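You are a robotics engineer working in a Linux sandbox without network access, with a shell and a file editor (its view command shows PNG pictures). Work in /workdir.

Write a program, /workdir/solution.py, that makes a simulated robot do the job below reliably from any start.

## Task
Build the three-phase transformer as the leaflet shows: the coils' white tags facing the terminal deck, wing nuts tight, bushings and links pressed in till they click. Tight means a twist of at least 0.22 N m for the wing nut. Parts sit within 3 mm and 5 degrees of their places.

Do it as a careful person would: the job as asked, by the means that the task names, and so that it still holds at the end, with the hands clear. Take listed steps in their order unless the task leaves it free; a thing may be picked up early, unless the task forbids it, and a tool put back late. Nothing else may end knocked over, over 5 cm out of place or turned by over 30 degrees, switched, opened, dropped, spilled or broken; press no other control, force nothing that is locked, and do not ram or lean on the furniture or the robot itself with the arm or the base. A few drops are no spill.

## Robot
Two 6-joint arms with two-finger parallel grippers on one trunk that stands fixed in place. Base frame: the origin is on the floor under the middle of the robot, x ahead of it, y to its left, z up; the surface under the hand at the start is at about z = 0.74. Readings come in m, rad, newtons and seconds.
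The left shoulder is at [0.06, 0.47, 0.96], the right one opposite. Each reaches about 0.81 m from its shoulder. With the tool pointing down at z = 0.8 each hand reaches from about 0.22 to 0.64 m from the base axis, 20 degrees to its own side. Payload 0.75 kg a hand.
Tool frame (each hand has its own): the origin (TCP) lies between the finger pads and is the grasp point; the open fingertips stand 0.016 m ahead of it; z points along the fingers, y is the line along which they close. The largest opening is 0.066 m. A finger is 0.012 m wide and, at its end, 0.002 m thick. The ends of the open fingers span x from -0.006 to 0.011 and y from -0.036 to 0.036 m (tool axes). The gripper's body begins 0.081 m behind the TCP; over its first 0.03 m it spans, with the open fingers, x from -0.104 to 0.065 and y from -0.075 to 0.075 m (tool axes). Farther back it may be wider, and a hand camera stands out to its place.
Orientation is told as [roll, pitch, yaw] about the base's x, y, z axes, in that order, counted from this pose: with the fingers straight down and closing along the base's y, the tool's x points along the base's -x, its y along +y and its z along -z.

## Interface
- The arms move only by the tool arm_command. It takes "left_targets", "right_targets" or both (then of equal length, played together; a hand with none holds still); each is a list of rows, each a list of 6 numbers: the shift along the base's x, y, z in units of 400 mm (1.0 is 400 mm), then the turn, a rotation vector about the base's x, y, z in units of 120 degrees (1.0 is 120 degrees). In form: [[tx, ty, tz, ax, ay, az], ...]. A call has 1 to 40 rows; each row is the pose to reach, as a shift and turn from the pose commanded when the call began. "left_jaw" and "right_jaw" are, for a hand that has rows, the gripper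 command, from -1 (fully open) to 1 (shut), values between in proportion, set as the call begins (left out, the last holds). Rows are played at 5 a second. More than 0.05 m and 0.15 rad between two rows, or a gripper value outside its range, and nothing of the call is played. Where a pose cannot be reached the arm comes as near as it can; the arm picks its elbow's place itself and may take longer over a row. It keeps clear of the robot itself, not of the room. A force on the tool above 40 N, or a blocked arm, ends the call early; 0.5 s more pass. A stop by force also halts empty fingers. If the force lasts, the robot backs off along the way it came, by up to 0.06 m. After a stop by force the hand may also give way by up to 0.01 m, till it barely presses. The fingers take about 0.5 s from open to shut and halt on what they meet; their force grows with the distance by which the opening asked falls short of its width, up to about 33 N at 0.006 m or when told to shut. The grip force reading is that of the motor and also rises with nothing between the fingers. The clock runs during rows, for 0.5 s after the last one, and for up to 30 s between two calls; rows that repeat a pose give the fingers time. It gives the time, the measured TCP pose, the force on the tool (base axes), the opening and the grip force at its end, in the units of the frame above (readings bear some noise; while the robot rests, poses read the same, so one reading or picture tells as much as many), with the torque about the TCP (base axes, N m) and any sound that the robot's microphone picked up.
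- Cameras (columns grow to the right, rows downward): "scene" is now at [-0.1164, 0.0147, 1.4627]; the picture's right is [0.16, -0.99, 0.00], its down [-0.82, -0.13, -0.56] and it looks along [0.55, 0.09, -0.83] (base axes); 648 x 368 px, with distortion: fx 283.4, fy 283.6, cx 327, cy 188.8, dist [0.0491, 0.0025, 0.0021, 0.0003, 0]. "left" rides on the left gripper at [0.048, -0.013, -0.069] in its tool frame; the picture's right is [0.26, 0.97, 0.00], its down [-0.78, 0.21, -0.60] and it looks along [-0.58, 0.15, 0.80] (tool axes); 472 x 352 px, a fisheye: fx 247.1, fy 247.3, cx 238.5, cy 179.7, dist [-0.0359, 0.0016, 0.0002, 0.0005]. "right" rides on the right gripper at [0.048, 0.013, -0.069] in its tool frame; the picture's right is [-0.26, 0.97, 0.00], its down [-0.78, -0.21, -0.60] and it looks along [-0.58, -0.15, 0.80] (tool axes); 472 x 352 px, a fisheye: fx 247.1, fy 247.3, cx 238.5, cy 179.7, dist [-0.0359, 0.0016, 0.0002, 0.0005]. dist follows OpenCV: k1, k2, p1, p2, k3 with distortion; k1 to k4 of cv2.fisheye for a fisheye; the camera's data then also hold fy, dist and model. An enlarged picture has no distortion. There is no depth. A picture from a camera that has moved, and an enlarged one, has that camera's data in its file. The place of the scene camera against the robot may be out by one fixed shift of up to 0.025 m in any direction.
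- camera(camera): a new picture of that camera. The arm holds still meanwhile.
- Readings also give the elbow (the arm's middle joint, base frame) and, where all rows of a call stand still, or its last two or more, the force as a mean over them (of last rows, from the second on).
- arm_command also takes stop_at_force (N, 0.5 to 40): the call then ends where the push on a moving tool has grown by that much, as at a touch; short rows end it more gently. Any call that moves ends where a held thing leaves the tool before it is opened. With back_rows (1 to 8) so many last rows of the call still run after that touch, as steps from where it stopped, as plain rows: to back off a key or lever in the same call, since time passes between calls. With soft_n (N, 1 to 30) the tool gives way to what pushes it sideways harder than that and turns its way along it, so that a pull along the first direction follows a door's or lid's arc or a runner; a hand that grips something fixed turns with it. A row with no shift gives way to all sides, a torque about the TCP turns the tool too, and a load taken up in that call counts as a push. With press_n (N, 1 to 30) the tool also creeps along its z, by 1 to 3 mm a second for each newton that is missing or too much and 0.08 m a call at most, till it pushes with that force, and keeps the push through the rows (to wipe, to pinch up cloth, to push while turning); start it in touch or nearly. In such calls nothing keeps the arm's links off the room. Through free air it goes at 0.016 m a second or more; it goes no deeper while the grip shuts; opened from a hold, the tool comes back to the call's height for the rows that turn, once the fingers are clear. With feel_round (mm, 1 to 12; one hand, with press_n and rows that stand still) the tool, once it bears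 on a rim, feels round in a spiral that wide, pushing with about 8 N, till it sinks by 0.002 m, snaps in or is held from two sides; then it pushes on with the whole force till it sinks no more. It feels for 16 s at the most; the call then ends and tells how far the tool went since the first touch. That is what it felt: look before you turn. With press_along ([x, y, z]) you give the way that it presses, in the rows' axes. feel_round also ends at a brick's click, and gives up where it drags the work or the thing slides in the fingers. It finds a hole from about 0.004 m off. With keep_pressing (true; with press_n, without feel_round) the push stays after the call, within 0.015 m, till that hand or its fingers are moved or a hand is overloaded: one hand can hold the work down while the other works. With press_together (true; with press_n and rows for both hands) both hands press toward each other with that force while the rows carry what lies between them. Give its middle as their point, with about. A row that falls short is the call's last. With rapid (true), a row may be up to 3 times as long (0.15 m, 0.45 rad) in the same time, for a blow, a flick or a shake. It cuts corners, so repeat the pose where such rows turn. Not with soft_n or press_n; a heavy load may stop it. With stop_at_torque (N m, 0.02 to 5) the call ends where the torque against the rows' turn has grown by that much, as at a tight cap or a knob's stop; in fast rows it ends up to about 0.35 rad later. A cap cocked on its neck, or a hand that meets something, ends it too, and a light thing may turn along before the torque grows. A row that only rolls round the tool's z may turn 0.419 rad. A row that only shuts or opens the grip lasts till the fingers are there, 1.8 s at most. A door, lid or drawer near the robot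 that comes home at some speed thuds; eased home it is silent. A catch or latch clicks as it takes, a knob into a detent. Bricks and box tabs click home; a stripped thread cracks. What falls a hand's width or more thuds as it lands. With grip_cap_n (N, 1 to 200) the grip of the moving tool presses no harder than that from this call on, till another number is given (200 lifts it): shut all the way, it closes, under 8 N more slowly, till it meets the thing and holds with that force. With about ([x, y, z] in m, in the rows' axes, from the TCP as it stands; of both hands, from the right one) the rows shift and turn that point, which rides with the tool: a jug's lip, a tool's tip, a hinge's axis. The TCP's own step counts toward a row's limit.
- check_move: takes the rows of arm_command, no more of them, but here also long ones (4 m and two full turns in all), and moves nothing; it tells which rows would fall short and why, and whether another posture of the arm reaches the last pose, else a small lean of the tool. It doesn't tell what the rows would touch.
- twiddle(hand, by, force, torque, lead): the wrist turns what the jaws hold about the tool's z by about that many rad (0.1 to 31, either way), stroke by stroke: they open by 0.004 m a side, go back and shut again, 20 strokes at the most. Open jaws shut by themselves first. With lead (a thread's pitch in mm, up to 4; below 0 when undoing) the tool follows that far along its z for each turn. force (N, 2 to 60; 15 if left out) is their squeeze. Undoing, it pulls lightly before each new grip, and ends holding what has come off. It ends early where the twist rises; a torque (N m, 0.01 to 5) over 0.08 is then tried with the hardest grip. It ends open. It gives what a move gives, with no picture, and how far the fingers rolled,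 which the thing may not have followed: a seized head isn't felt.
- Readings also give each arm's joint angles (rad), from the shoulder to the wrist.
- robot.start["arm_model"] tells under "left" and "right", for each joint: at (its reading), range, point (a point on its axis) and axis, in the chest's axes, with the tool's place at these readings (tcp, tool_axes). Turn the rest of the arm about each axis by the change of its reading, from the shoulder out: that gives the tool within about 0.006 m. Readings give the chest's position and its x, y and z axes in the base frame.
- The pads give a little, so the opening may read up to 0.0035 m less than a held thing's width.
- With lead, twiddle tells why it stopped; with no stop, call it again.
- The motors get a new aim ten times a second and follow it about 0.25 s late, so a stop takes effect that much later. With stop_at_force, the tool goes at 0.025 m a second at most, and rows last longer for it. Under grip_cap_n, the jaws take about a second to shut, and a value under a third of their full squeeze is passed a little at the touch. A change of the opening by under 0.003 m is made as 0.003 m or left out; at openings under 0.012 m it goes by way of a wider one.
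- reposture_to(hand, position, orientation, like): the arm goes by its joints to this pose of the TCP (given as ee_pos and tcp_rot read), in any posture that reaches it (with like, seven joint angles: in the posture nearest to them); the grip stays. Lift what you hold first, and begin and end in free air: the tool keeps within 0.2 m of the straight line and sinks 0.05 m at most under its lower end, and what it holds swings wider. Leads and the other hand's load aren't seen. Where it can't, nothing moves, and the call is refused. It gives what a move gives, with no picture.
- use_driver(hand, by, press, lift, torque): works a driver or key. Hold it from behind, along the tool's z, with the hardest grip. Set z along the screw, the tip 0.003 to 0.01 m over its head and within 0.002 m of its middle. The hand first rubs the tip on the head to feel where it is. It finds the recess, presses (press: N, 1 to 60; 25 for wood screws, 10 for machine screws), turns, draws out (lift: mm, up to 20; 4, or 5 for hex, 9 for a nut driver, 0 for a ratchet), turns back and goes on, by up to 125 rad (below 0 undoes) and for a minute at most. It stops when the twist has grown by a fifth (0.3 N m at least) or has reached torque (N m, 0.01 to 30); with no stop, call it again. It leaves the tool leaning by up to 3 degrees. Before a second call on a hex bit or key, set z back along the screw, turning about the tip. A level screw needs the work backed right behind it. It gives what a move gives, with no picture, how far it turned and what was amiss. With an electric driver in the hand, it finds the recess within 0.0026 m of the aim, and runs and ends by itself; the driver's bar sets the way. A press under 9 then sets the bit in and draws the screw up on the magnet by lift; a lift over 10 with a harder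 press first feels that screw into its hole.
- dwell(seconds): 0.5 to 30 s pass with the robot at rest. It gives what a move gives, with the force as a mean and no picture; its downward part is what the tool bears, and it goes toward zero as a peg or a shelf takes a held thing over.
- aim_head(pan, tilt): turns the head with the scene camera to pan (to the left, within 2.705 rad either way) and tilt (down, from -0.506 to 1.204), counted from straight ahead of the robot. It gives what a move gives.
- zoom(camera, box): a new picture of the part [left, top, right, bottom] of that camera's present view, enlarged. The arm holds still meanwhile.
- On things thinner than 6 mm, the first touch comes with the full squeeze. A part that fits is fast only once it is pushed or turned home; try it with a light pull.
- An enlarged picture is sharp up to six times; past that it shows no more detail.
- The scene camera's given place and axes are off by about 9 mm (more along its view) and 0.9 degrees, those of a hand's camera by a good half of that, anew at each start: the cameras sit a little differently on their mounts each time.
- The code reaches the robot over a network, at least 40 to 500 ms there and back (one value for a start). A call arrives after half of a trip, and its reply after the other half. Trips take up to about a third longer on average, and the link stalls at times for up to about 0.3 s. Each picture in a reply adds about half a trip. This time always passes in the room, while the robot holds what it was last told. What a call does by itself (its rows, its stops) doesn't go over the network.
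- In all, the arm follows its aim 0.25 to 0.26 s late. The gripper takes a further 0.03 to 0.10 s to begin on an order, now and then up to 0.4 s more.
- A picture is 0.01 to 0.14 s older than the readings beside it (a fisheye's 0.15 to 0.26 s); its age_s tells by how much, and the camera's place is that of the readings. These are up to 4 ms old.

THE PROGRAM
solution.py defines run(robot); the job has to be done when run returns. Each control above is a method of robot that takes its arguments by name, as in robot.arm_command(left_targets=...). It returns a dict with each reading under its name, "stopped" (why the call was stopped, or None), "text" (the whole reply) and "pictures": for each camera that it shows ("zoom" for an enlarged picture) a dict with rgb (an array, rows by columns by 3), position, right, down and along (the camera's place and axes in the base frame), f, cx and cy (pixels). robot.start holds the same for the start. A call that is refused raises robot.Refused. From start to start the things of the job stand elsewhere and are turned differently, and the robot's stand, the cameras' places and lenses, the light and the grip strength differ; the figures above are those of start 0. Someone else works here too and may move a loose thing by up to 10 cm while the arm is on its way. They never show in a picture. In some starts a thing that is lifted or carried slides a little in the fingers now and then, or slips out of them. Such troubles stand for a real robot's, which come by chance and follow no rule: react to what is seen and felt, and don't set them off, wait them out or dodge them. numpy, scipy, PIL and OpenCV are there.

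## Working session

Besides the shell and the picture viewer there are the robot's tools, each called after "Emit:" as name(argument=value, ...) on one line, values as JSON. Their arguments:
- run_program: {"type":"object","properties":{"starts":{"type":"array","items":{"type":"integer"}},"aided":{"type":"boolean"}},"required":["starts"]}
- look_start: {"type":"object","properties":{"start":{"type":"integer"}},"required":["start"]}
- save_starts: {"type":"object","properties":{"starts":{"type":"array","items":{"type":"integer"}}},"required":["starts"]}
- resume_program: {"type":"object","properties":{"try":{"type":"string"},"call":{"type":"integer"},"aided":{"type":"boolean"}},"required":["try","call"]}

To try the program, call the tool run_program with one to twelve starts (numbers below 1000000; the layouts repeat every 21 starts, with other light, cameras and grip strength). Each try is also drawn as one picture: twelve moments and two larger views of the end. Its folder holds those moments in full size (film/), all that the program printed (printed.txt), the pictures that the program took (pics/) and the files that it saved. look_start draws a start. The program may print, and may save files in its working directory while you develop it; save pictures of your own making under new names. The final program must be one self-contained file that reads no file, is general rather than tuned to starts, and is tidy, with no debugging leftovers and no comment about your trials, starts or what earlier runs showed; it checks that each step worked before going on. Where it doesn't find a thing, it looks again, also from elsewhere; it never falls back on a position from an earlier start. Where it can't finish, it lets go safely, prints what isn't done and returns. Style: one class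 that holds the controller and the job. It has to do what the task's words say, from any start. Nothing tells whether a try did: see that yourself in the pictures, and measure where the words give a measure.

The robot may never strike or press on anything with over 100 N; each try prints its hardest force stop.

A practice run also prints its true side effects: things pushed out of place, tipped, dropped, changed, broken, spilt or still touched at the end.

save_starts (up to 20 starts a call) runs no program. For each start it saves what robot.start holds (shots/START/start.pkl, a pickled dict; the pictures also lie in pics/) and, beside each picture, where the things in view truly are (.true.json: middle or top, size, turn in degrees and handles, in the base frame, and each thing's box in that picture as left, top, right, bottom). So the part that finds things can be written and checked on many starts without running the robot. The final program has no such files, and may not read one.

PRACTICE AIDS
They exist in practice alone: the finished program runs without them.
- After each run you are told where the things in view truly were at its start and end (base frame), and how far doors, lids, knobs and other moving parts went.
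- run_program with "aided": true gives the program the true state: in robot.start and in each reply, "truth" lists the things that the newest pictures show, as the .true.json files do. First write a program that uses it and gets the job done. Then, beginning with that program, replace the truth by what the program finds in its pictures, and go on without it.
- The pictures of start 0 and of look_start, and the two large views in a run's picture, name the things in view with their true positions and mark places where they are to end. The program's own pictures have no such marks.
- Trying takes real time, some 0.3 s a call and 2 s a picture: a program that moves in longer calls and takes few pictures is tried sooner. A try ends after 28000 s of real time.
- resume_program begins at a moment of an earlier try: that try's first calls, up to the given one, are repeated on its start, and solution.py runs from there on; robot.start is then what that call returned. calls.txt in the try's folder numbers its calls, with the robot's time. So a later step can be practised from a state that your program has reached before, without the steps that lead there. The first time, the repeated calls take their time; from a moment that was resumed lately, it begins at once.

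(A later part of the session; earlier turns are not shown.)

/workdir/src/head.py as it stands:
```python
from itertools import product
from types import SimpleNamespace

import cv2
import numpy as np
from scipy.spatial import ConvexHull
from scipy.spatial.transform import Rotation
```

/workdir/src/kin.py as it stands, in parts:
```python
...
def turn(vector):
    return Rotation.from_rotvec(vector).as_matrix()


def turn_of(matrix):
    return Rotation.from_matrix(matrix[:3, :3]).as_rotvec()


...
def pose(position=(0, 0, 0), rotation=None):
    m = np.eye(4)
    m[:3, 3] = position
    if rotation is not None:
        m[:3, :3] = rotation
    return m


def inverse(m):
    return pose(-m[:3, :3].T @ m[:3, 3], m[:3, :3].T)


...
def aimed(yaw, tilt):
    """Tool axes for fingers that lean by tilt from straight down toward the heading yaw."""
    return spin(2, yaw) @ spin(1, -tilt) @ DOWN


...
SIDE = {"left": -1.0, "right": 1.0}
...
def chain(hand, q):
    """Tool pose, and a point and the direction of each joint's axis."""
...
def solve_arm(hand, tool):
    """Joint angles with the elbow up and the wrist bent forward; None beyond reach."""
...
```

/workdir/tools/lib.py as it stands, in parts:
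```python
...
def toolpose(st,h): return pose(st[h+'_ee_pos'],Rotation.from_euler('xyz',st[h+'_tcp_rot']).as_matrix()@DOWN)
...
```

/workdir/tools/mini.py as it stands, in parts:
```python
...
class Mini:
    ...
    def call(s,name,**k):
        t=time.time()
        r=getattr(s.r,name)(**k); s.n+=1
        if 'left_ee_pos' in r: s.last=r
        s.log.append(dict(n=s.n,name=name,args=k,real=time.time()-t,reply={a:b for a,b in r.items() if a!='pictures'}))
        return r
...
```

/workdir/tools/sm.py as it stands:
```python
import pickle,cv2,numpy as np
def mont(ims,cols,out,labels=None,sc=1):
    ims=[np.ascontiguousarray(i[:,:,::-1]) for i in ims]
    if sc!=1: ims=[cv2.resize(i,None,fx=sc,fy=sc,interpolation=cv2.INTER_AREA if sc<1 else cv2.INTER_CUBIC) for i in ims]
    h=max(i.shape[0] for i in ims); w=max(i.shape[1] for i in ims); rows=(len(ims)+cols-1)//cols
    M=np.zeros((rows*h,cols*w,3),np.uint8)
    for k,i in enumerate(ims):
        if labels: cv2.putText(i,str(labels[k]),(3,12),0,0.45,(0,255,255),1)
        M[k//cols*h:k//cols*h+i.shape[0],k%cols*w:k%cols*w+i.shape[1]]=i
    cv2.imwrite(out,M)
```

```bash
cd /workdir && cat tools/err3.py tools/err4.py; cat > tools/fr1.py <<'E'
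from lib import *
for st in (0,6):
  log=pickle.load(open(f'/workdir/runs/006_start{st}/log.pkl','rb'))
  s0=pickle.load(open(f'/workdir/shots/{st}/start.pkl','rb'))
  for h in SIDE:
    C=toolpose(s0,h); rows=[]
    qp=np.delete(s0[h+'_joint angles'],2)
    for l in log:
        a=l['args']; r=l['reply']
        if l['name']=='arm_command' and h+'_targets' in a:
            row=np.array(a[h+'_targets'][-1]); C=pose(C[:3,3]+row[:3]*0.4,turn(row[3:]*np.radians(120))@C[:3,:3])
            qc=solve_arm(h,C); q=solve_arm(h,toolpose(r,h))
            if qc is None: continue
            T,P,A=chain(h,q); tau=np.cross(A,T[:3,3]-P)@r[h+'_ft_force']+A@r[h+'_torque']
            rows.append(np.r_[q-qp,qc-q,tau,q]); qp=q
    rows=np.array(rows)
    if st==0 and h=='left':
        for r in rows[:14]: print((r[:6]*1000).round(0),(r[6:12]*1000).round(1),r[12:18].round(2))
        for r in rows[-32:]: print((r[:6]*1000).round(1),(r[6:12]*1000).round(1),r[12:18].round(2))
    big=rows[3:39]
    for j in range(6):
        m=np.abs(big[:,j])>0.03; sg=np.sign(big[m,j]); A=np.c_[np.ones(m.sum()),sg]
        c=np.linalg.lstsq(A,big[m,6+j],rcond=None)[0]; c2=np.linalg.lstsq(A,big[m,12+j],rcond=None)[0]
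        print(st,h,j,'off,d mrad',(c*1000).round(2),'sd',(np.std(A@c-big[m,6+j])*1000).round(2),'tau',c2.round(2),np.std(A@c2-big[m,12+j]).round(2))
E
cd tools && python fr1.py; python - <<'E'
import pickle
l=pickle.load(open('/workdir/runs/006_start0/log.pkl','rb'))
print(l[10]['reply'])
E
```

```text
from lib import *
from scipy.optimize import least_squares
out=pickle.load(open('/tmp/err.pkl','rb'))
def grav(h,q):
    T,P,A=chain(h,q); coms=[(P[0]+P[2])/2,(P[2]+P[3])/2+0.1*(P[3]-P[2]),P[3]+T[:3,2]*0.08]; ms=[0.8,0.8,0.7]; tau=np.zeros(6)
    for j in range(6):
        for k,(c,m) in enumerate(zip(coms,ms)):
            if k>=(0,0,1,2,2,2)[j]: tau[j]+=A[j]@np.cross(c-P[j],[0,0,-9.81*m])
    return tau
for (run,h),rec in out.items():
    R=rec[:37]; Q=np.array([solve_arm(h,r['T']) for r in R]); TA=np.array([grav(h,q) for q in Q]); SG=np.sign(np.diff(Q,axis=0,prepend=Q[:1]))
    def res(x,use):
        B=pose(x[:3],spin(2,x[3])); r=[]
        for i,o in enumerate(R):
            q=Q[i]+x[4:10]+(x[16:22]*TA[i] if 'g' in use else 0)+(x[22:28]*SG[i] if 'b' in use else 0)+(x[28:34]*(Q[i]-Q.mean(0)) if 's' in use else 0)+(x[34:40]*np.tanh(TA[i]/0.05) if 't' in use else 0)
            T=chain(h,q)[0]@(pose(x[10:13],turn(x[13:16])) if 'c' in use else np.eye(4)); M=B@inverse(o['base'])
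            r.append(np.r_[(M[:3,3]-T[:3,3])*1000,np.degrees(turn_of(M@inverse(T)))*4])
        return np.r_[np.ravel(r),x[4:]*3,(x[2]-.74)*1000]
    for use in('','c','g','gb','gs','gt','gbc','gbsct'):
        s=least_squares(res,np.r_[.575,0,.74,np.zeros(37)],args=(use,),x_scale='jac'); r=s.fun[:222].reshape(-1,6)
        print(run[-1],h,use.ljust(6),'rms mm',r[:,:3].std(0).round(2),'deg',(r[:,3:].std(0)/4).round(2),end=' ')
        if use in('','gb'): print(s.x[:3],np.degrees(s.x[3:10]).round(2),*(('g',np.degrees(s.x[16:22]).round(2),'b',np.degrees(s.x[22:28]).round(2)) if use else ()),end='')
        print()
from lib import *
out=pickle.load(open('/tmp/err.pkl','rb'))
ds=[np.eye(3)[ax]*d for ax in range(3) for d in(1,1,1,2,-1,-1,-1,-2,-2,2)]
for key in list(out)[1:3]:
    R=out[key][36:]; print(key)
    B=R[0]['T']@R[0]['base']
    for d,a,b in zip(ds,R,R[1:]):
        print(d,'read',((b['T']-a['T'])[:3,3]*1000).round(1),'seen',((B@inverse(b['base'])-B@inverse(a['base']))[:3,3]*1000).round(1),'rot',np.degrees(turn_of(b['T']@inverse(a['T']))).round(1),'F',b['force'])
L=pickle.load(open('runs/006_start0/log.pkl','rb')); st=pickle.load(open('shots/0/start.pkl','rb'))
cmd={h:toolpose(st,h) for h in SIDE}; E={h:[] for h in SIDE}
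for l in L:
    for h in SIDE:
        r=l['args'].get(h+'_targets')
        if r:
            r=np.array(r[-1]); cmd[h]=pose(cmd[h][:3,3]+r[:3]*.4,turn(r[3:]*np.radians(120))@cmd[h][:3,:3]); T=toolpose(l['reply'],h)
            E[h].append(np.r_[(T-cmd[h])[:3,3]*1000,np.degrees(turn_of(T@inverse(cmd[h])))])
for h in SIDE: e=np.array(E[h]); print(h,'meas-cmd mean',e[3:39].mean(0),'std',e[3:39].std(0),'first',e[:3])
[-988. -688.  729.   10.  -50. -978.] [ 12.5  -5.6  20.2 -12.4 -18.7   9.4] [-0.04 -0.2  -1.03 -0.08 -0.37  0.04]
[-4. -0.  2.  4.  0. -4.] [ 16.6  -5.3  18.5 -16.5 -19.1  13.2] [ 0.25  0.06 -0.32  0.13 -0.2  -0.01]
[ 0. -0.  1. -0. -0.  0.] [ 16.6  -4.9  17.9 -16.5 -18.9  13.2] [ 0.23  0.27 -0.19  0.19 -0.28  0.01]
[ 962.  967. -513.  -75. -963.  755.] [  0.1  14.7 -28.2 -14.2   3.6  11.8] [ 0.02  0.13  1.16 -0.02  0.8  -0.04]
[ 146.  193. -342. -472.  410.  210.] [  2.2  22.1 -41.  -13.2  19.2   8.6] [-0.23  0.24  1.35  0.19  1.08 -0.02]
[ -50. -250.  374.  237. -204. -397.] [  3.4 -15.   -7.4 -14.4   2.8  12.6] [ 0.13 -0.44 -1.87 -0.21 -1.14 -0.05]
[ -19.  357. -537.  -98.  102.  311.] [ -1.6  24.6 -62.6   0.5  35.6  -2. ] [-0.45  0.55  1.62  0.13  1.33  0.04]
[ -430.    -2.  -285.   811.   697. -1055.] [  9.9 -12.5 -28.7 -14.5   7.7  -1.2] [ 0.18  0.94  0.73 -0.16  0.29  0.02]
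[  461.  -302.   822. -1045.  -883.   640.] [  7.7 -14.4  -5.5 -35.8   3.6  33.8] [ 0.34  0.43 -1.01 -0.06 -0.8   0.02]
[-23. -79.  97. 171. -67. 532.] [ -2.9 -11.5 -18.2   3.7  11.2   1.5] [ 0.59  0.6  -0.92 -0.01 -0.78 -0.03]
[  93.   54.  -73.  -85.  259. -438.] [  6.6  20.1 -27.7 -18.8  14.1  17.6] [-0.17  0.43  1.28  0.22  0.73 -0.02]
[-275.  134. -428.  710.   62.  -14.] [  2.4  15.6 -36.8  -1.7  17.8   5.1] [ 0.34  0.7   1.71 -0.06  1.18 -0.03]
[  -49.  -115.   395.  -216.  -168. -1081.] [  4.7 -22.8   7.4 -30.2 -24.3  21.1] [ 0.5  -0.16 -1.46  0.19 -1.02  0.04]
[ 231.   -4. -286.  -13.  188. 1586.] [ -0.4   3.  -34.9   3.9  19.3  -0.8] [-0.38  0.51  0.8  -0.18  0.44 -0.01]
[  -7.2 -206.   409.1 -443.4 -303.6   58.5] [  3.8 -15.  -11.7 -32.3  14.6  30.9] [ 0.3  -0.06 -1.6  -0.04 -0.78  0.05]
[-2.2 -0.8  1.5 -0.6 -1.9 -6.3] [  4.2 -12.6 -16.  -28.5  16.6  32.7] [ 0.45  1.32  0.1   0.03 -0.24 -0.04]
[-1.5 -0.8 -0.3  4.5  1.  -5.4] [  3.8 -10.1 -18.6 -29.7  15.7  33.6] [ 0.58  1.4   0.18  0.09 -0.22  0.  ]
[-2.2 -0.1  0.1  2.5 -1.  -4. ] [  4.2  -8.3 -21.5 -28.9  16.8  33. ] [ 0.15  0.66  0.31  0.02 -0.   -0.02]
[-3.6 -0.3 -0.7  1.7  0.6 -4.5] [  4.2  -4.7 -26.5 -24.2  16.5  28.5] [ 0.16  0.96  1.21  0.11  0.47 -0.01]
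[ 0.1 -0.2 -1.6  1.8  1.6 -2. ] [  6.   -6.2 -22.  -29.2  14.8  35. ] [ 0.77  0.62  0.05  0.09 -0.19 -0.01]
[ 0.4 -0.7 -0.2 -1.6  0.4  3. ] [  7.4  -7.2 -19.  -30.9  14.2  36.5] [-0.09  0.74 -0.08  0.08 -0.16  0.08]
[ 0.2 -0.8  0.5 -3.  -1.2  5. ] [  9.1  -8.  -16.7 -31.2  15.3  36. ] [ 0.19  0.35 -0.68  0.02 -0.41  0.05]
[ 4.5 -0.4  1.7 -7.5 -1.5  8.9] [  8.3 -10.9 -12.8 -30.1  16.5  36.2] [-0.15  0.2  -1.01 -0.08 -0.5   0.02]
[ 2.7 -0.9  4.  -4.8  0.7  7.1] [  9.3 -13.3 -11.2 -31.8  15.7  38.2] [ 0.29  0.76 -0.64  0.08 -0.48  0.08]
[ 0.4 -0.9  1.1 -0.7 -0.   1. ] [  5.2  -9.1 -17.9 -24.6  15.9  28. ] [ 0.52  0.59 -0.42  0.01 -0.41 -0.01]
[-0.3 -0.2 -0.8  2.6  0.3 -3.6] [  4.2 -11.3 -13.1 -27.6  13.6  31.4] [ 0.1   0.34 -0.78 -0.07 -0.4  -0.01]
[-1.8 -0.4  3.5  2.  -2.1 -2.5] [  4.8 -13.3 -12.6 -29.9  13.7  33.7] [ 0.59  0.36 -1.05 -0.07 -0.63 -0.04]
[-1.6 -1.2  2.4  0.4 -1.8 -1.4] [  5.1 -14.5 -11.  -30.8  13.5  34.8] [-0.06  0.19 -1.14 -0.09 -0.53  0.02]
[-1.2 -5.9  6.9  0.2 -1.4 -0.9] [  3.7 -13.4  -9.9 -31.7  11.   35.1] [ 0.52  1.2  -0.46 -0.03 -0.49 -0.06]
[-0.1 -1.   0.9  0.2  0.1 -0.3] [  5.1 -10.  -14.8 -31.6  12.9  35.6] [ 0.07  1.54 -0.32 -0.03 -0.37 -0.01]
[ 0.  -0.3 -0.2  0.6  0.5 -0.7] [  6.3  -7.3 -18.5 -31.8  14.4  36.6] [-0.1   0.31 -0.46 -0.12 -0.26 -0.06]
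[-0.5 -1.3  1.9  0.6 -0.9 -0. ] [  8.1  -3.6 -24.4 -31.9  17.3  36.8] [-0.3   1.47  1.18  0.03  0.32 -0.04]
[ 2.4 -0.4 -7.3 -3.1  5.7  4.5] [  8.3   1.5 -25.1 -28.1  15.5  32.8] [ 0.05  0.52  0.9   0.08  0.29 -0.01]
[ 1.8  0.2 -9.5  6.5  5.3 -6.6] [  9.1   6.1 -23.7 -33.8  14.2  39.8] [-0.12  0.21  0.86  0.04  0.36 -0.01]
[ 0.1 -0.1 -0.6  0.6  0.7 -0.6] [  6.4   1.4 -14.9 -35.2   9.6  40. ] [-0.15  0.12 -0.06 -0.09  0.01 -0.05]
[-0.1 -0.4  0.7  2.1 -1.3  1.1] [  6.5   0.2 -16.8 -34.4  13.2  35.6] [-0.33  0.61  0.34 -0.06  0.08 -0.04]
[ 0.1 -0.1 -0.6  0.6  0.7 -0.6] [  6.3  -1.2 -17.3 -32.   14.8  32.9] [ 0.24  0.33  0.24 -0.01  0.   -0.06]
[ 0.5 -0.1  0.1 -2.3  2.4  2.5] [  5.8  -2.6 -18.6 -26.8  14.8  27.1] [-0.05  0.95  0.76  0.01  0.18 -0.04]
[ 0.4 -0.7 -0.1  5.6  4.3 -6.3] [  5.4  -5.  -20.9 -26.6  15.2  27.1] [-0.2   1.08  0.71  0.02  0.12 -0.02]
[-0.2 -0.3 -0.6  1.2  0.7 -1.4] [  5.6  -3.2 -19.1 -30.6  12.1  31.6] [ 0.46  0.65  0.28  0.06 -0.1  -0.04]
[-0.6  0.  -1.2  1.8  0.8 -2.3] [  6.1  -1.7 -16.7 -35.3   9.   37.1] [-0.41  0.07  0.11  0.01  0.1   0.05]
[ 0.3 -0.4  0.8 -7.  -3.1  6.6] [  5.8   0.3 -16.3 -31.2   9.8  33.8] [-0.07  0.09 -0.26  0.02 -0.09  0.04]
[ 0.4 -0.2 -0.4 -2.3 -2.4  2.9] [  5.4   3.6 -13.5 -34.8   7.6  37.4] [-0.13  0.14 -0.21  0.03 -0.06  0.05]
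[-0.3  0.4  0.5 -5.1 -7.3  4.5] [  5.8   6.3 -11.7 -35.7  10.3  39.6] [ 0.38 -0.25 -0.61  0.   -0.28  0.01]
[ 0.1 -0.2  1.   0.1 -1.2  1.7] [  5.7   3.4 -15.  -29.7  16.1  31.2] [0.06 0.49 0.48 0.05 0.09 0.01]
[-868.5 -811.   223.9  526.9 1213.6 -666.5] [ 12.5  -6.3  16.7 -11.5  -8.6   7.4] [-0.06 -0.14 -0.81 -0.08 -0.48  0.02]
0 left 0 off,d mrad [ 3.36 -0.4 ] sd 4.42 tau [ 0.03 -0.01] 0.38
0 left 1 off,d mrad [ 0.19 15.99] sd 5.12 tau [0.34 0.04] 0.47
0 left 2 off,d mrad [-22.19   8.34] sd 12.88 tau [ 0.03 -1.22] 0.46
0 left 3 off,d mrad [-11.87   6.52] sd 14.08 tau [-0.01 -0.06] 0.1
0 left 4 off,d mrad [6.75 2.45] sd 13.51 tau [0.03 0.64] 0.66
0 left 5 off,d mrad [9.37 2.17] sd 14.45 tau [-0.    0.01] 0.03
0 right 0 off,d mrad [ 2.74 -1.63] sd 3.76 tau [-0.08 -0.05] 0.38
0 right 1 off,d mrad [-5.17 14.21] sd 11.58 tau [0.34 0.11] 0.3
0 right 2 off,d mrad [-13.09   9.77] sd 21.44 tau [-0.01 -1.25] 0.4
0 right 3 off,d mrad [-10.28  -0.58] sd 11.27 tau [ 0.05 -0.01] 0.15
0 right 4 off,d mrad [0.8  3.46] sd 14.75 tau [0.05 0.71] 0.63
0 right 5 off,d mrad [ 9.92 -0.24] sd 11.98 tau [-0.  0.] 0.02
6 left 0 off,d mrad [ 2.62 -0.68] sd 4.81 tau [0.02 0.02] 0.31
6 left 1 off,d mrad [-2.11 12.06] sd 10.33 tau [0.4  0.09] 0.36
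6 left 2 off,d mrad [-11.11   7.64] sd 18.12 tau [ 0.07 -1.21] 0.44
6 left 3 off,d mrad [-11.63   2.28] sd 16.28 tau [ 0.01 -0.03] 0.12
6 left 4 off,d mrad [0.8  4.71] sd 17.08 tau [0.19 0.71] 0.67
6 left 5 off,d mrad [ 8.44 -2.33] sd 16.15 tau [ 0. -0.] 0.02
6 right 0 off,d mrad [ 2.02 -1.56] sd 4.8 tau [-0.11 -0.1 ] 0.38
6 right 1 off,d mrad [-5.7  16.31] sd 11.32 tau [0.46 0.21] 0.47
6 right 2 off,d mrad [-14.08  10.76] sd 21.82 tau [ 0.14 -1.45] 0.42
6 right 3 off,d mrad [-8.33 -2.84] sd 11.73 tau [ 0.05 -0.04] 0.11
6 right 4 off,d mrad [5.89 5.4 ] sd 15.1 tau [0.24 0.88] 0.72
6 right 5 off,d mrad [ 7.4  -2.39] sd 9.27 tau [0. 0.] 0.03
{'stopped': None, 'text': '0.92 times; it has an f, cx and cy of its own', '0.92 times; it has an f, cx and cy of its own': ''}
```

```bash
cd /workdir && cat > tools/fr2.py <<'E'
from lib import *
from scipy.optimize import least_squares
def grav(h,q):
    T,P,A=chain(h,q); coms=[(P[0]+P[2])/2,(P[2]+P[3])/2+0.1*(P[3]-P[2]),P[3]+T[:3,2]*0.08]; ms=[0.8,0.8,0.7]; tau=np.zeros(6)
    for j in range(6):
        for k,(c,m) in enumerate(zip(coms,ms)):
            if k>=(0,0,1,2,2,2)[j]: tau[j]+=A[j]@np.cross(c-P[j],[0,0,-9.81*m])
    return tau
for st in (0,6):
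  log=pickle.load(open(f'/workdir/runs/006_start{st}/log.pkl','rb'))
  s0=pickle.load(open(f'/workdir/shots/{st}/start.pkl','rb'))
  for h in SIDE:
    C=toolpose(s0,h); Cs=[];Q=[];F=[]
    for l in log:
        a=l['args']; r=l['reply']
        if l['name']=='arm_command' and h+'_targets' in a:
            row=np.array(a[h+'_targets'][-1]); C=pose(C[:3,3]+row[:3]*0.4,turn(row[3:]*np.radians(120))@C[:3,:3])
            Cs.append(C); Q.append(solve_arm(h,toolpose(r,h))); F.append(np.r_[r[h+'_ft_force'],r[h+'_torque']])
    Q=np.array(Q); dQ=np.diff(Q,axis=0,prepend=Q[:1]); G=np.array([grav(h,q) for q in Q]); idx=range(3,40)
    SG=np.tanh(dQ/0.01)
    def res(x):
        r=[]
        for i in idx:
            qc=Q[i]+x[6:12]*SG[i]-x[12:18]*G[i]
            T=chain(h,qc)[0]; C=pose(Cs[i][:3,3]+x[:3],Cs[i][:3,:3]@turn(x[3:6]))
            r.append(np.r_[(C-T)[:3,3]*1000,turn_of(C@inverse(T))*200])
        return np.r_[np.ravel(r),x*1]
    s=least_squares(res,np.zeros(18),x_scale='jac'); r=s.fun[:-18].reshape(-1,6)
    print(st,h,'rms',r.std(0).round(2),'C0',(s.x[:6]*1000).round(1),'d',(s.x[6:12]*1000).round(1),'g',(s.x[12:18]*1000).round(1))
    if h=='left' and st==0:
        x=s.x
        for i in range(3,len(Q)):
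            C=pose(Cs[i][:3,3]+x[:3],Cs[i][:3,:3]@turn(x[3:6])); qc=solve_arm(h,C)
            T,P,A=chain(h,Q[i]); tau=np.cross(A,T[:3,3]-P)@F[i][:3]+A@F[i][3:]
            print((dQ[i]*1000).round(1),((qc-Q[i])*1000).round(1),G[i,1:3].round(1),tau.round(2))
E
cd tools && python fr2.py
```

```text
0 left rms [0.73 0.81 2.03 0.71 0.65 0.49] C0 [ -1.7   1.8   9.8  18.2 -11.5  -0.2] d [ 0.4 15.3  5.6  3.6  1.9  4.3] g [-0.   3.9 -0.1 14.9 14.9  0. ]
[ 962.3  967.1 -513.3  -74.8 -962.9  754.7] [ -0.8 -15.3  -2.8  -7.2 -13.1   5.6] [7.5 3.5] [ 0.02  0.13  1.16 -0.02  0.8  -0.04]
[ 145.6  192.9 -341.6 -472.2  410.4  209.7] [  2.2 -14.8  -2.7 -14.5  -3.5  10.1] [8.2 3.5] [-0.23  0.24  1.35  0.19  1.08 -0.02]
[ -49.8 -250.4  374.   237.  -204.2 -397.2] [  0.4 -44.6  11.1  -0.7  -7.6  -1.1] [7.2 3.4] [ 0.13 -0.44 -1.87 -0.21 -1.14 -0.05]
[ -19.5  356.7 -536.6  -97.8  101.7  310.8] [ -2.2 -16.3 -12.6   0.2   5.4   0.8] [8.7 3.6] [-0.45  0.55  1.62  0.13  1.33  0.04]
[ -430.     -1.6  -285.3   811.4   697.  -1054.5] [  2.9 -37.7  -8.5   5.6   5.7  -2.8] [8.5 3.4] [ 0.18  0.94  0.73 -0.16  0.29  0.02]
[  461.4  -301.6   822.3 -1045.2  -882.9   640.3] [  3.  -44.4  11.3 -13.6  -8.    9.1] [7.4 3.4] [ 0.34  0.43 -1.01 -0.06 -0.8   0.02]
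[-23.5 -78.8  96.9 170.6 -67.1 532. ] [ -3.8 -41.5   2.8   6.6  -2.6  -3.9] [7.1 3.4] [ 0.59  0.6  -0.92 -0.01 -0.78 -0.03]
[  92.7   53.6  -73.   -85.2  258.6 -438.1] [  3.6 -12.1  -7.8  -5.2   3.1   2.5] [7.2 3.3] [-0.17  0.43  1.28  0.22  0.73 -0.02]
[-275.3  134.1 -428.3  710.1   61.6  -13.9] [  0.6 -16.   -6.6   8.4  -0.2  -0.9] [8.1 3.7] [ 0.34  0.7   1.71 -0.06  1.18 -0.03]
[  -49.2  -114.7   394.6  -215.7  -168.3 -1080.6] [ -3.7 -44.3   9.3   2.   -7.4  -8.1] [7.3 3.4] [ 0.5  -0.16 -1.46  0.19 -1.02  0.04]
[ 231.1   -3.7 -285.9  -12.6  187.8 1585.6] [  1.8 -25.7 -13.1   0.4   4.9   2.6] [7.6 3.7] [-0.38  0.51  0.8  -0.18  0.44 -0.01]
[ -487.6  -242.5   822.9  1166.7  -571.4 -2219.9] [ -2.8 -38.8   8.1  10.5   4.6 -14.6] [5.8 3. ] [-0.7   0.83 -0.52 -0.02 -0.52 -0.04]
[ 106.1  -50.1 -132.3 -926.7  200.   553.7] [ -0.  -39.   -8.4  -3.5   4.5   5.5] [5.8 3.2] [0.25 0.81 0.52 0.07 0.04 0.02]
[ 266.9  199.3 -197.  -678.4  -77.1  705.2] [ -0.6 -16.1  -2.4 -10.2  -5.9  12. ] [6.8 3.3] [-0.04 -0.33  0.78  0.1   0.63  0.02]
[ 249.4  257.3 -382.1 -152.7  470.1 1144.7] [  0.3 -14.5  -5.8  -7.8   2.2   4.5] [7.9 3.3] [-0.78 -0.14  1.08  0.11  0.95  0.03]
[ -45.8    1.5 -185.7  267.5   21.8   48.3] [ -0.9 -20.8   1.7  -0.1  -6.1   7.8] [8.1 3.6] [-0.96  0.31  1.43 -0.09  1.17 -0.03]
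[-180.3   10.9 -107.4  193.1  -23.8 -494.8] [  1.6 -13.6 -13.2   2.5   0.5  -7. ] [8.3 3.7] [-0.06  0.59  1.37 -0.01  1.05 -0.05]
[ -36.8   50.5 -207.8  110.7   91.1  465.7] [ -0.5 -20.7   0.2  -3.2  -4.1   4.5] [8.5 3.7] [ 0.28  1.41  2.15  0.13  1.58 -0.  ]
[ 37.3   1.4  41.5 148.9 -24.8  75.5] [ -0.6 -34.1   6.2   2.5  -5.8   1.2] [8.5 3.7] [-0.21 -1.12 -1.82 -0.06 -1.32 -0.03]
[ -59.3 -118.2  507.1 -169.2 -467.1 -918.1] [ -0.1 -45.6   5.9  -1.8  -4.2  -4.6] [7.9 3.5] [ 0.35 -0.02 -1.44  0.09 -0.95  0.02]
[-336.8  -13.4 -306.9  554.4  713.9 -971.3] [  1.2 -36.   -5.6   5.8   1.7  -5.7] [7.9 3.5] [ 0.3   0.85  0.8  -0.18  0.28 -0.  ]
[ 379.6    1.   321.8 -626.6 -704.8 1264.6] [  0.5 -34.8  13.8  -8.2 -13.2   9.9] [7.8 3.5] [ 0.46 -0.27 -0.87  0.06 -0.48 -0.01]
[ -187.6  -147.1    42.1   283.2   285.4 -1075.8] [ -2.3 -42.8   2.7   5.3   6.3  -2.3] [7.3 3.5] [-0.21 -0.18 -1.59 -0.07 -1.18 -0.04]
[ 144.3  163.5 -223.3 -209.3   18.6  506.3] [ -1.2 -14.9  -5.7  -2.6  -2.6   5.3] [8.  3.6] [0.05 0.19 1.58 0.12 1.18 0.01]
[ -71.1  -13.1   35.1   44.8 -112.1  390.3] [ -2.6 -46.2   3.9   2.8  -1.5   2.8] [8.  3.6] [ 0.17  0.57 -1.16 -0.03 -1.05 -0.04]
[ 310.2   75.2   41.3 -632.9  -76.7  936.4] [ -1.1 -16.2  11.8 -14.3  -5.5   6.3] [8.1 3.5] [-0.08 -0.38 -0.23 -0.03  0.03  0.03]
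[ -471.4  -109.4    -0.6  1118.3   330.  -1542.5] [  0.3 -45.6  -3.2   9.4  -0.6  -8.6] [7.7 3.5] [ 0.25  1.06  0.39 -0.1  -0.18 -0.02]
[  484.8  -122.4   284.4 -1074.7  -363.1  1453.9] [  0.9 -41.6   2.8  -5.   -1.    5.3] [7.2 3.4] [ 0.19  0.18 -1.42 -0.17 -0.92  0.02]
[ -377.3   188.4  -548.8   676.6   505.3 -1607.9] [  0.5 -11.3 -15.9   2.6   9.4  -4. ] [8.1 3.6] [ 0.03  0.83  1.94 -0.1   1.47 -0.02]
[ 268.7  -37.8  469.2 -739.5 -477.9  727. ] [  1.3 -45.8   9.4 -13.2  -4.2  11.7] [7.6 3.3] [ 0.36  0.3  -1.32 -0.11 -0.97  0.06]
[ 164.9  -67.6  297.2 -615.8  -88.1 1387.9] [  3.  -40.3   7.6 -11.8   1.4  14.2] [7.  2.9] [ 0.3   0.71 -0.81 -0.17 -0.61  0.03]
[ -238.1   127.1  -595.9   949.9   227.3 -1424.2] [ -0.8 -10.5 -15.    2.9   7.7  -5.1] [8.1 3.6] [-0.8   0.54  1.52 -0.04  1.05  0.  ]
[-173.2   -3.6 -196.6  687.7  244.5  835.7] [ -2.3 -48.7  -2.2   6.2  -2.4   4.9] [8.2 3.7] [ 0.42  0.73  0.43 -0.    0.05 -0.02]
[  104.7   -25.6   303.8  -412.8  -274.4 -1157.2] [  1.7 -45.2   2.6  -4.6  -4.1  -2.9] [7.9 3.5] [ 0.11  0.41 -0.96  0.05 -0.87  0.03]
[-334.3  147.  -609.   592.6  682.7 -570.8] [  2.7 -13.1  -9.2   6.6  -1.1  -2.7] [8.4 3.5] [ 0.56  0.7   1.47 -0.13  1.51  0.02]
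[ 337.5 -186.   653.6 -581.7 -875.8 1073.6] [  1.5 -43.6   1.9  -5.8  -0.6   6.5] [7.9 3.6] [ 0.15 -0.18 -1.71  0.04 -1.13  0.02]
[  -7.2 -206.   409.1 -443.4 -303.6   58.5] [ -1.7 -43.1   4.   -1.3   1.6  -3.7] [6.8 3.4] [ 0.3  -0.06 -1.6  -0.04 -0.78  0.05]
[-2.2 -0.8  1.5 -0.6 -1.9 -6.3] [ -1.3 -40.5  -0.3   2.7   3.6  -2. ] [6.8 3.4] [ 0.45  1.32  0.1   0.03 -0.24 -0.04]
[-1.5 -0.8 -0.3  4.5  1.  -5.4] [ -1.7 -38.1  -2.8   1.6   2.7  -1.2] [6.8 3.4] [ 0.58  1.4   0.18  0.09 -0.22  0.  ]
[-2.2 -0.1  0.1  2.5 -1.  -4. ] [ -1.3 -36.3  -5.7   2.5   3.9  -1.9] [6.8 3.4] [ 0.15  0.66  0.31  0.02 -0.   -0.02]
[-3.6 -0.3 -0.7  1.7  0.6 -4.5] [ -1.3 -32.6 -10.6   7.5   3.6  -6.7] [6.8 3.4] [ 0.16  0.96  1.21  0.11  0.47 -0.01]
[ 0.1 -0.2 -1.6  1.8  1.6 -2. ] [  0.5 -34.1  -6.2   2.3   1.8  -0.1] [6.8 3.4] [ 0.77  0.62  0.05  0.09 -0.19 -0.01]
[ 0.4 -0.7 -0.2 -1.6  0.4  3. ] [  1.9 -35.1  -3.2   0.5   1.3   1.5] [6.8 3.4] [-0.09  0.74 -0.08  0.08 -0.16  0.08]
[ 0.2 -0.8  0.5 -3.  -1.2  5. ] [  3.6 -36.   -0.9   0.1   2.3   1.2] [6.8 3.4] [ 0.19  0.35 -0.68  0.02 -0.41  0.05]
[ 4.5 -0.4  1.7 -7.5 -1.5  8.9] [  2.8 -38.9   3.    0.8   3.5   1.6] [6.8 3.4] [-0.15  0.2  -1.01 -0.08 -0.5   0.02]
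[ 2.7 -0.9  4.  -4.8  0.7  7.1] [  3.9 -41.4   4.5  -1.1   2.7   3.8] [6.8 3.4] [ 0.29  0.76 -0.64  0.08 -0.48  0.08]
[ 0.4 -0.9  1.1 -0.7 -0.   1. ] [ -0.3 -37.1  -2.1   6.4   2.9  -6.6] [6.8 3.4] [ 0.52  0.59 -0.42  0.01 -0.41 -0.01]
[-0.3 -0.2 -0.8  2.6  0.3 -3.6] [ -1.3 -39.3   2.6   3.7   0.7  -3.5] [6.8 3.4] [ 0.1   0.34 -0.78 -0.07 -0.4  -0.01]
[-1.8 -0.4  3.5  2.  -2.1 -2.5] [ -0.7 -41.3   3.    1.6   0.8  -1.6] [6.8 3.4] [ 0.59  0.36 -1.05 -0.07 -0.63 -0.04]
[-1.6 -1.2  2.4  0.4 -1.8 -1.4] [ -0.4 -42.5   4.5   1.    0.6  -0.7] [6.7 3.3] [-0.06  0.19 -1.14 -0.09 -0.53  0.02]
[-1.2 -5.9  6.9  0.2 -1.4 -0.9] [ -1.9 -41.4   5.5   0.7  -1.8  -1. ] [6.7 3.3] [ 0.52  1.2  -0.46 -0.03 -0.49 -0.06]
[-0.1 -1.   0.9  0.2  0.1 -0.3] [ -0.5 -38.1   0.7   0.5   0.1  -0.2] [6.7 3.3] [ 0.07  1.54 -0.32 -0.03 -0.37 -0.01]
[ 0.  -0.3 -0.2  0.6  0.5 -0.7] [  0.8 -35.4  -3.    0.    1.5   1. ] [6.7 3.3] [-0.1   0.31 -0.46 -0.12 -0.26 -0.06]
[-0.5 -1.3  1.9  0.6 -0.9 -0. ] [  2.6 -31.6  -8.8  -0.4   4.4   1.6] [6.7 3.3] [-0.3   1.47  1.18  0.03  0.32 -0.04]
[ 2.4 -0.4 -7.3 -3.1  5.7  4.5] [  2.8 -26.5  -9.3   2.9   2.5  -1.8] [6.7 3.4] [ 0.05  0.52  0.9   0.08  0.29 -0.01]
[ 1.8  0.2 -9.5  6.5  5.3 -6.6] [  3.6 -21.9  -7.8  -3.3   1.1   5.7] [6.7 3.4] [-0.12  0.21  0.86  0.04  0.36 -0.01]
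[ 0.1 -0.1 -0.6  0.6  0.7 -0.6] [  0.9 -26.6   0.8  -4.2  -3.4   5.4] [6.7 3.4] [-0.15  0.12 -0.06 -0.09  0.01 -0.05]
[-0.1 -0.4  0.7  2.1 -1.3  1.1] [  1.  -27.7  -1.1  -3.4   0.2   1. ] [6.7 3.4] [-0.33  0.61  0.34 -0.06  0.08 -0.04]
[ 0.1 -0.1 -0.6  0.6  0.7 -0.6] [  0.9 -29.2  -1.8  -1.    2.   -1.7] [6.7 3.4] [ 0.24  0.33  0.24 -0.01  0.   -0.06]
[ 0.5 -0.1  0.1 -2.3  2.4  2.5] [  0.3 -30.5  -3.1   4.2   2.   -7.4] [6.7 3.4] [-0.05  0.95  0.76  0.01  0.18 -0.04]
[ 0.4 -0.7 -0.1  5.6  4.3 -6.3] [ -0.1 -32.8  -5.6   4.4   2.6  -7.4] [6.7 3.4] [-0.2   1.08  0.71  0.02  0.12 -0.02]
[-0.2 -0.3 -0.6  1.2  0.7 -1.4] [  0.1 -31.   -3.7   0.4  -0.6  -2.9] [6.7 3.4] [ 0.46  0.65  0.28  0.06 -0.1  -0.04]
[-0.6  0.  -1.2  1.8  0.8 -2.3] [  0.7 -29.6  -1.2  -4.3  -3.7   2.6] [6.7 3.4] [-0.41  0.07  0.11  0.01  0.1   0.05]
[ 0.3 -0.4  0.8 -7.  -3.1  6.6] [  0.4 -27.7  -0.7  -0.2  -3.1  -0.8] [6.7 3.4] [-0.07  0.09 -0.26  0.02 -0.09  0.04]
[ 0.4 -0.2 -0.4 -2.3 -2.4  2.9] [ -0.  -24.4   2.2  -3.8  -5.4   2.8] [6.7 3.4] [-0.13  0.14 -0.21  0.03 -0.06  0.05]
[-0.3  0.4  0.5 -5.1 -7.3  4.5] [  0.3 -21.8   4.2  -4.7  -2.9   4.9] [6.7 3.4] [ 0.38 -0.25 -0.61  0.   -0.28  0.01]
[ 0.1 -0.2  1.   0.1 -1.2  1.7] [  0.2 -24.6   0.7   1.2   3.1  -3.4] [6.7 3.4] [0.06 0.49 0.48 0.05 0.09 0.01]
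[-868.5 -811.   223.9  526.9 1213.6 -666.5] [ -8.4 -18.   -6.7   5.9  13.2 -12.2] [2.4 3.5] [-0.06 -0.14 -0.81 -0.08 -0.48  0.02]
0 right rms [0.71 0.68 0.78 0.5  0.41 0.56] C0 [ -0.4  -0.4   6.1 -12.8 -11.2  -1. ] d [ 0.6 14.8  5.9  3.   2.1  3.1] g [ 0.   2.9  2.2 13.8 15.4  0. ]
6 left rms [0.98 1.29 1.3  0.58 0.55 0.66] C0 [ -0.5  -0.    7.7  16.3 -12.3   0.8] d [ 1.6 12.7  3.6  3.5  0.7  4. ] g [-0.   2.9  1.3 11.3 26.9  0. ]
6 right rms [1.17 1.11 2.43 0.72 0.76 0.54] C0 [ -0.2   0.3   7.  -15.2 -13.   -1.5] d [-0.1 17.4  9.3  2.4  5.   4.5] g [ 0.   2.8  1.8 22.4  3.1  0. ]
```

```bash
cd /workdir && cat > tools/fr3.py <<'E'
from lib import *
for st in (0,6):
  log=pickle.load(open(f'/workdir/runs/006_start{st}/log.pkl','rb'))
  for h in SIDE:
    E=[]
    for l in log:
        a=l['args']; r=l['reply']
        if l['name']=='arm_command' and h+'_targets' in a:
            q=np.array(r[h+'_joint angles']); T=chain(h,np.delete(q,2))[0]; M=toolpose(r,h)
            E.append(np.r_[(M-T)[:3,3]*1000,turn_of(M@inverse(T))*1000]); last=r
    E=np.array(E); print(st,h,E.mean(0),E.std(0),E[-30:-1].std(0))
print(last)
log=pickle.load(open(f'/workdir/runs/006_start0/log.pkl','rb'))
k=0
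for l in log:
    if l['name']=='arm_command' and 'left_targets' in l['args']:
        k+=1
        if k>39: print(np.array(l['args']['left_targets'][-1][:3])*400,l['reply']['left_joint angles'],l['reply']['left_ee_pos'],l['reply']['left_tcp_rot'],l['reply']['time'])
E
cd tools && python fr3.py
```

```text
0 left [ 0.026 -0.054  0.053 -0.608 -0.273  0.81 ] [0.298 0.265 0.432 1.034 0.991 1.02 ] [0.27  0.236 0.448 0.929 0.913 0.953]
0 right [ 0.048  0.039  0.034  0.758 -0.472 -0.778] [0.28  0.26  0.351 1.196 1.064 1.116] [0.255 0.219 0.326 1.231 0.987 1.003]
6 left [ 0.052  0.002 -0.01  -0.661 -0.379  0.75 ] [0.253 0.29  0.303 1.106 0.855 1.057] [0.27  0.34  0.316 0.796 0.865 1.186]
6 right [ 0.037  0.059  0.001  0.721 -0.539 -0.62 ] [0.291 0.286 0.418 0.976 0.969 1.12 ] [0.308 0.306 0.475 0.811 0.815 1.112]
{'stopped': None, 'text': "time: 296.6\nleft_ee_pos: [0.3051, 0.446, 1.0857]\nleft_tcp_rot: [-0.005, -0.005, -0.007]\nleft_ft_force: [-0.3, 0.2, 0.5]\nleft_torque: [0.0, -0.02, -0.04]\nleft_width: 0.066\nleft_gripper_force: 0.0\nleft_joint angles: [0.094, -0.372, 0.0, 1.862, 0.005, 1.648, 0.087]\nleft_elbow: [0.0072, 0.475, 1.2612]\nright_ee_pos: [0.3023, -0.4469, 1.0883]\nright_tcp_rot: [0.005, -0.014, -0.002]\nright_ft_force: [3.4, 0.6, 1.7]\nright_torque: [-0.07, -0.06, -0.02]\nright_width: 0.066\nright_gripper_force: 0.0\nright_joint angles: [0.093, -0.387, 0.0, 1.866, 0.005, 1.649, 0.094]\nright_elbow: [0.0021, -0.475, 1.2601]\nright joints allow a turn about the tool's z of: [2.967, -3.142]\nchest position: [-0.0001, 0.0, 0.96]\nchest axes: [[1.0, 0.0, 0.0], [0.0, 1.0, 0.0], [0.0, 0.0, 1.0]]\nhead pan, tilt: [0.0, 0.901]", 'time': 296.6, 'left_ee_pos': [0.3051, 0.446, 1.0857], 'left_tcp_rot': [-0.005, -0.005, -0.007], 'left_ft_force': [-0.3, 0.2, 0.5], 'left_torque':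 [0.0, -0.02, -0.04], 'left_width': 0.066, 'left_gripper_force': 0.0, 'left_joint angles': [0.094, -0.372, 0.0, 1.862, 0.005, 1.648, 0.087], 'left_elbow': [0.0072, 0.475, 1.2612], 'right_ee_pos': [0.3023, -0.4469, 1.0883], 'right_tcp_rot': [0.005, -0.014, -0.002], 'right_ft_force': [3.4, 0.6, 1.7], 'right_torque': [-0.07, -0.06, -0.02], 'right_width': 0.066, 'right_gripper_force': 0.0, 'right_joint angles': [0.093, -0.387, 0.0, 1.866, 0.005, 1.649, 0.094], 'right_elbow': [0.0021, -0.475, 1.2601], "right joints allow a turn about the tool's z of": [2.967, -3.142], 'chest position': [-0.0001, 0.0, 0.96], 'chest axes': [[1.0, 0.0, 0.0], [0.0, 1.0, 0.0], [0.0, 0.0, 1.0]], 'head pan, tilt': [0.0, 0.901]}
[ 1.9 61.8  4. ] [0.96, 0.45, 0.0, 1.635, -0.527, 0.436, 0.763] [0.4197, 0.0301, 0.9035] [-0.014, -0.7, -0.602] 112.2
[1. 0. 0.] [0.958, 0.45, 0.0, 1.637, -0.527, 0.436, 0.756] [0.4205, 0.0309, 0.9036] [-0.009, -0.701, -0.609] 113.7
[1. 0. 0.] [0.956, 0.449, 0.0, 1.637, -0.525, 0.436, 0.754] [0.4209, 0.0314, 0.9039] [-0.009, -0.7, -0.609] 115.2
[1. 0. 0.] [0.955, 0.449, 0.0, 1.637, -0.52, 0.436, 0.745] [0.4217, 0.032, 0.9039] [-0.009, -0.7, -0.609] 116.6
[2. 0. 0.] [0.951, 0.449, 0.0, 1.635, -0.515, 0.436, 0.738] [0.4233, 0.0332, 0.9042] [-0.007, -0.7, -0.609] 118.0
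[-1. -0. -0.] [0.949, 0.449, 0.0, 1.635, -0.515, 0.436, 0.738] [0.4234, 0.033, 0.9047] [-0.007, -0.7, -0.609] 119.4
[-1. -0. -0.] [0.951, 0.447, 0.0, 1.635, -0.515, 0.436, 0.74] [0.4234, 0.0329, 0.9052] [-0.008, -0.701, -0.607] 120.8
[-1. -0. -0.] [0.951, 0.447, 0.0, 1.635, -0.52, 0.436, 0.747] [0.4235, 0.0328, 0.9057] [-0.01, -0.703, -0.604] 122.3
[-2. -0. -0.] [0.955, 0.447, 0.0, 1.635, -0.525, 0.436, 0.754] [0.4218, 0.0315, 0.9057] [-0.01, -0.705, -0.606] 123.7
[-2. -0. -0.] [0.958, 0.445, 0.0, 1.641, -0.534, 0.436, 0.764] [0.4203, 0.0317, 0.9048] [-0.009, -0.703, -0.606] 125.0
[2. 0. 0.] [0.958, 0.445, 0.0, 1.641, -0.531, 0.436, 0.761] [0.42, 0.0318, 0.9049] [-0.009, -0.703, -0.606] 126.4
[0. 1. 0.] [0.958, 0.445, 0.0, 1.642, -0.531, 0.435, 0.761] [0.4201, 0.0317, 0.9052] [-0.009, -0.703, -0.607] 127.8
[0. 1. 0.] [0.956, 0.443, 0.0, 1.646, -0.531, 0.433, 0.759] [0.4202, 0.0328, 0.9042] [-0.009, -0.701, -0.607] 129.2
[0. 1. 0.] [0.955, 0.443, 0.0, 1.648, -0.531, 0.431, 0.757] [0.4205, 0.0336, 0.9041] [-0.009, -0.701, -0.607] 130.6
[0. 2. 0.] [0.955, 0.436, 0.0, 1.656, -0.531, 0.429, 0.757] [0.42, 0.0352, 0.9049] [-0.009, -0.701, -0.607] 132.1
[-0. -1. -0.] [0.953, 0.435, 0.0, 1.656, -0.531, 0.429, 0.757] [0.4199, 0.0354, 0.9051] [-0.009, -0.701, -0.607] 133.5
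[-0. -1. -0.] [0.953, 0.435, 0.0, 1.656, -0.529, 0.429, 0.756] [0.4199, 0.0354, 0.9053] [-0.009, -0.701, -0.607] 134.9
[-0. -1. -0.] [0.953, 0.435, 0.0, 1.656, -0.529, 0.431, 0.756] [0.4198, 0.0358, 0.9054] [-0.01, -0.701, -0.606] 136.3
[-0. -2. -0.] [0.955, 0.435, 0.0, 1.649, -0.527, 0.435, 0.756] [0.4202, 0.0342, 0.908] [-0.01, -0.705, -0.604] 137.8
[-0. -2. -0.] [0.958, 0.435, 0.0, 1.641, -0.527, 0.44, 0.756] [0.4205, 0.032, 0.9108] [-0.012, -0.708, -0.604] 139.2
[0. 2. 0.] [0.958, 0.435, 0.0, 1.641, -0.525, 0.442, 0.756] [0.4205, 0.0319, 0.911] [-0.012, -0.708, -0.604] 140.6
[0. 0. 1.] [0.958, 0.433, 0.0, 1.641, -0.524, 0.442, 0.756] [0.4203, 0.0318, 0.911] [-0.016, -0.708, -0.6] 142.0
[0. 0. 1.] [0.958, 0.433, 0.0, 1.639, -0.524, 0.442, 0.756] [0.4203, 0.0317, 0.9112] [-0.016, -0.708, -0.6] 143.4
[0. 0. 1.] [0.958, 0.433, 0.0, 1.639, -0.52, 0.443, 0.752] [0.4202, 0.032, 0.9111] [-0.014, -0.707, -0.6] 144.8
[0. 0. 2.] [0.958, 0.433, 0.0, 1.639, -0.515, 0.449, 0.747] [0.4196, 0.0324, 0.9109] [-0.012, -0.703, -0.602] 146.4
[-0. -0. -1.] [0.958, 0.433, 0.0, 1.639, -0.515, 0.449, 0.747] [0.4197, 0.0324, 0.9112] [-0.012, -0.703, -0.602] 147.8
[-0. -0. -1.] [0.958, 0.433, 0.0, 1.639, -0.515, 0.449, 0.747] [0.42, 0.0324, 0.9115] [-0.012, -0.703, -0.602] 149.2
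[-0. -0. -1.] [0.958, 0.431, 0.0, 1.637, -0.518, 0.447, 0.749] [0.4203, 0.0321, 0.912] [-0.012, -0.707, -0.602] 150.6
[-0. -0. -2.] [0.958, 0.431, 0.0, 1.639, -0.522, 0.443, 0.754] [0.4204, 0.0315, 0.9126] [-0.014, -0.71, -0.601] 152.0
[-0. -0. -2.] [0.958, 0.431, 0.0, 1.639, -0.527, 0.436, 0.759] [0.4209, 0.0306, 0.9131] [-0.017, -0.716, -0.601] 153.4
[0. 0. 2.] [0.958, 0.431, 0.0, 1.639, -0.527, 0.436, 0.759] [0.4207, 0.0306, 0.9129] [-0.019, -0.716, -0.599] 154.8
[-120.7  419.4  167.1] [0.091, -0.379, 0.0, 1.862, -0.003, 1.649, 0.096] [0.304, 0.4486, 1.087] [0.002, -0.009, 0.007] 159.5
```

```bash
cd /workdir
cat > /tmp/exp.py <<'E'
def run(robot):
    m=Mini(robot); h='right'; rec=[]
    def T(): return pose(*m.pose(h))
    S=SimpleNamespace(C=T())
    def rows_for(P):
        T0=S.C; S.C=P[-1]
        return [list((a[:3,3]-T0[:3,3])/0.4)+list(turn_of(a[:3,:3]@T0[:3,:3].T)/np.radians(120)) for a in P]
    def note(tag,**k): rec.append(dict(tag=tag,C=S.C,r={a:b for a,b in m.last.items() if a!='pictures'},**k))
    def play(P,tag,info={},**k): m.call('arm_command',right_targets=rows_for(P),**k); note(tag,**info)
    def jgo(goal,tag,**k):
        q0=solve_arm(h,S.C); q1=solve_arm(h,goal)
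        for n in range(1,60):
            P=[chain(h,q0+(q1-q0)*i/n)[0] for i in range(n+1)]
            if all(np.linalg.norm(a[:3,3]-b[:3,3])<0.03 and np.linalg.norm(turn_of(a@inverse(b)))<0.12 for a,b in zip(P,P[1:])): break
        play(P[1:]+[P[-1]],tag,**k)
    def dwell(t,tag): m.call('dwell',seconds=t); note(tag)
    G=pose((0.48,-0.12,0.93),aimed(0.7,0.7)); jgo(G,'go',right_jaw=1); q0=solve_arm(h,G)
    for sg in(1,-1):
        d=np.array([1,1,1,1,1,1])*sg*0.05
        jgo(chain(h,q0-d)[0],'away'); jgo(G,'back')
        for t in(.5,1,2,4,8,16,30): dwell(t,'dwell')
    for j,amps in enumerate([(2,4,6),(8,12,16,20,24),(4,8,12,16),(3,6,9),(3,6,9),(3,6,9)]):
        for a in amps:
            for sg in(1,1,-1,-1):
                e=np.eye(6)[j]*a*sg*1e-3
                play([chain(h,q0+e)[0]]*3+[G]*2,'pulse',dict(j=j,a=a*sg))
    for j,step in((1,5),(2,4)):
        for k in list(range(1,7))+list(range(5,-7,-1))+list(range(-5,1)):
            play([chain(h,q0+np.eye(6)[j]*k*step*1e-3)[0]]*2,'stair',dict(j=j,a=k*step))
    def down(d,tag,n=1,**k): play([pose([0,0,-d*(i+1)/n])@S.C for i in range(n)]+[pose([0,0,-d])@S.C],tag,**k)
    jgo(pose((0.42,-0.01,0.80),aimed(0.7,0.6)),'go')
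    for i in range(22):
        down(0.005,'down')
        if abs(m.last['right_ft_force'][2])>28: break
    for i in range(10): down(-0.005,'up')
    jgo(pose((0.42,-0.01,0.80),aimed(0.7,0.6)),'go')
    down(0.07,'stopforce',n=14,stop_at_force=6); dwell(2,'dwell')
    down(0,'zero'); down(-0.03,'lift',n=3); down(0.02,'again',n=3)
    down(0,'press',n=10,press_n=15); dwell(2,'dwell'); down(0,'zero')
    down(0,'press',n=10,press_n=15,press_along=[0,0,-1]); dwell(2,'dwell'); down(0,'zero'); down(-0.03,'lift',n=3)
    pickle.dump(rec,open('rec.pkl','wb'))
E
cat src/head.py src/kin.py tools/mini.py /tmp/exp.py > solution.py
```

```text
(no output)
```

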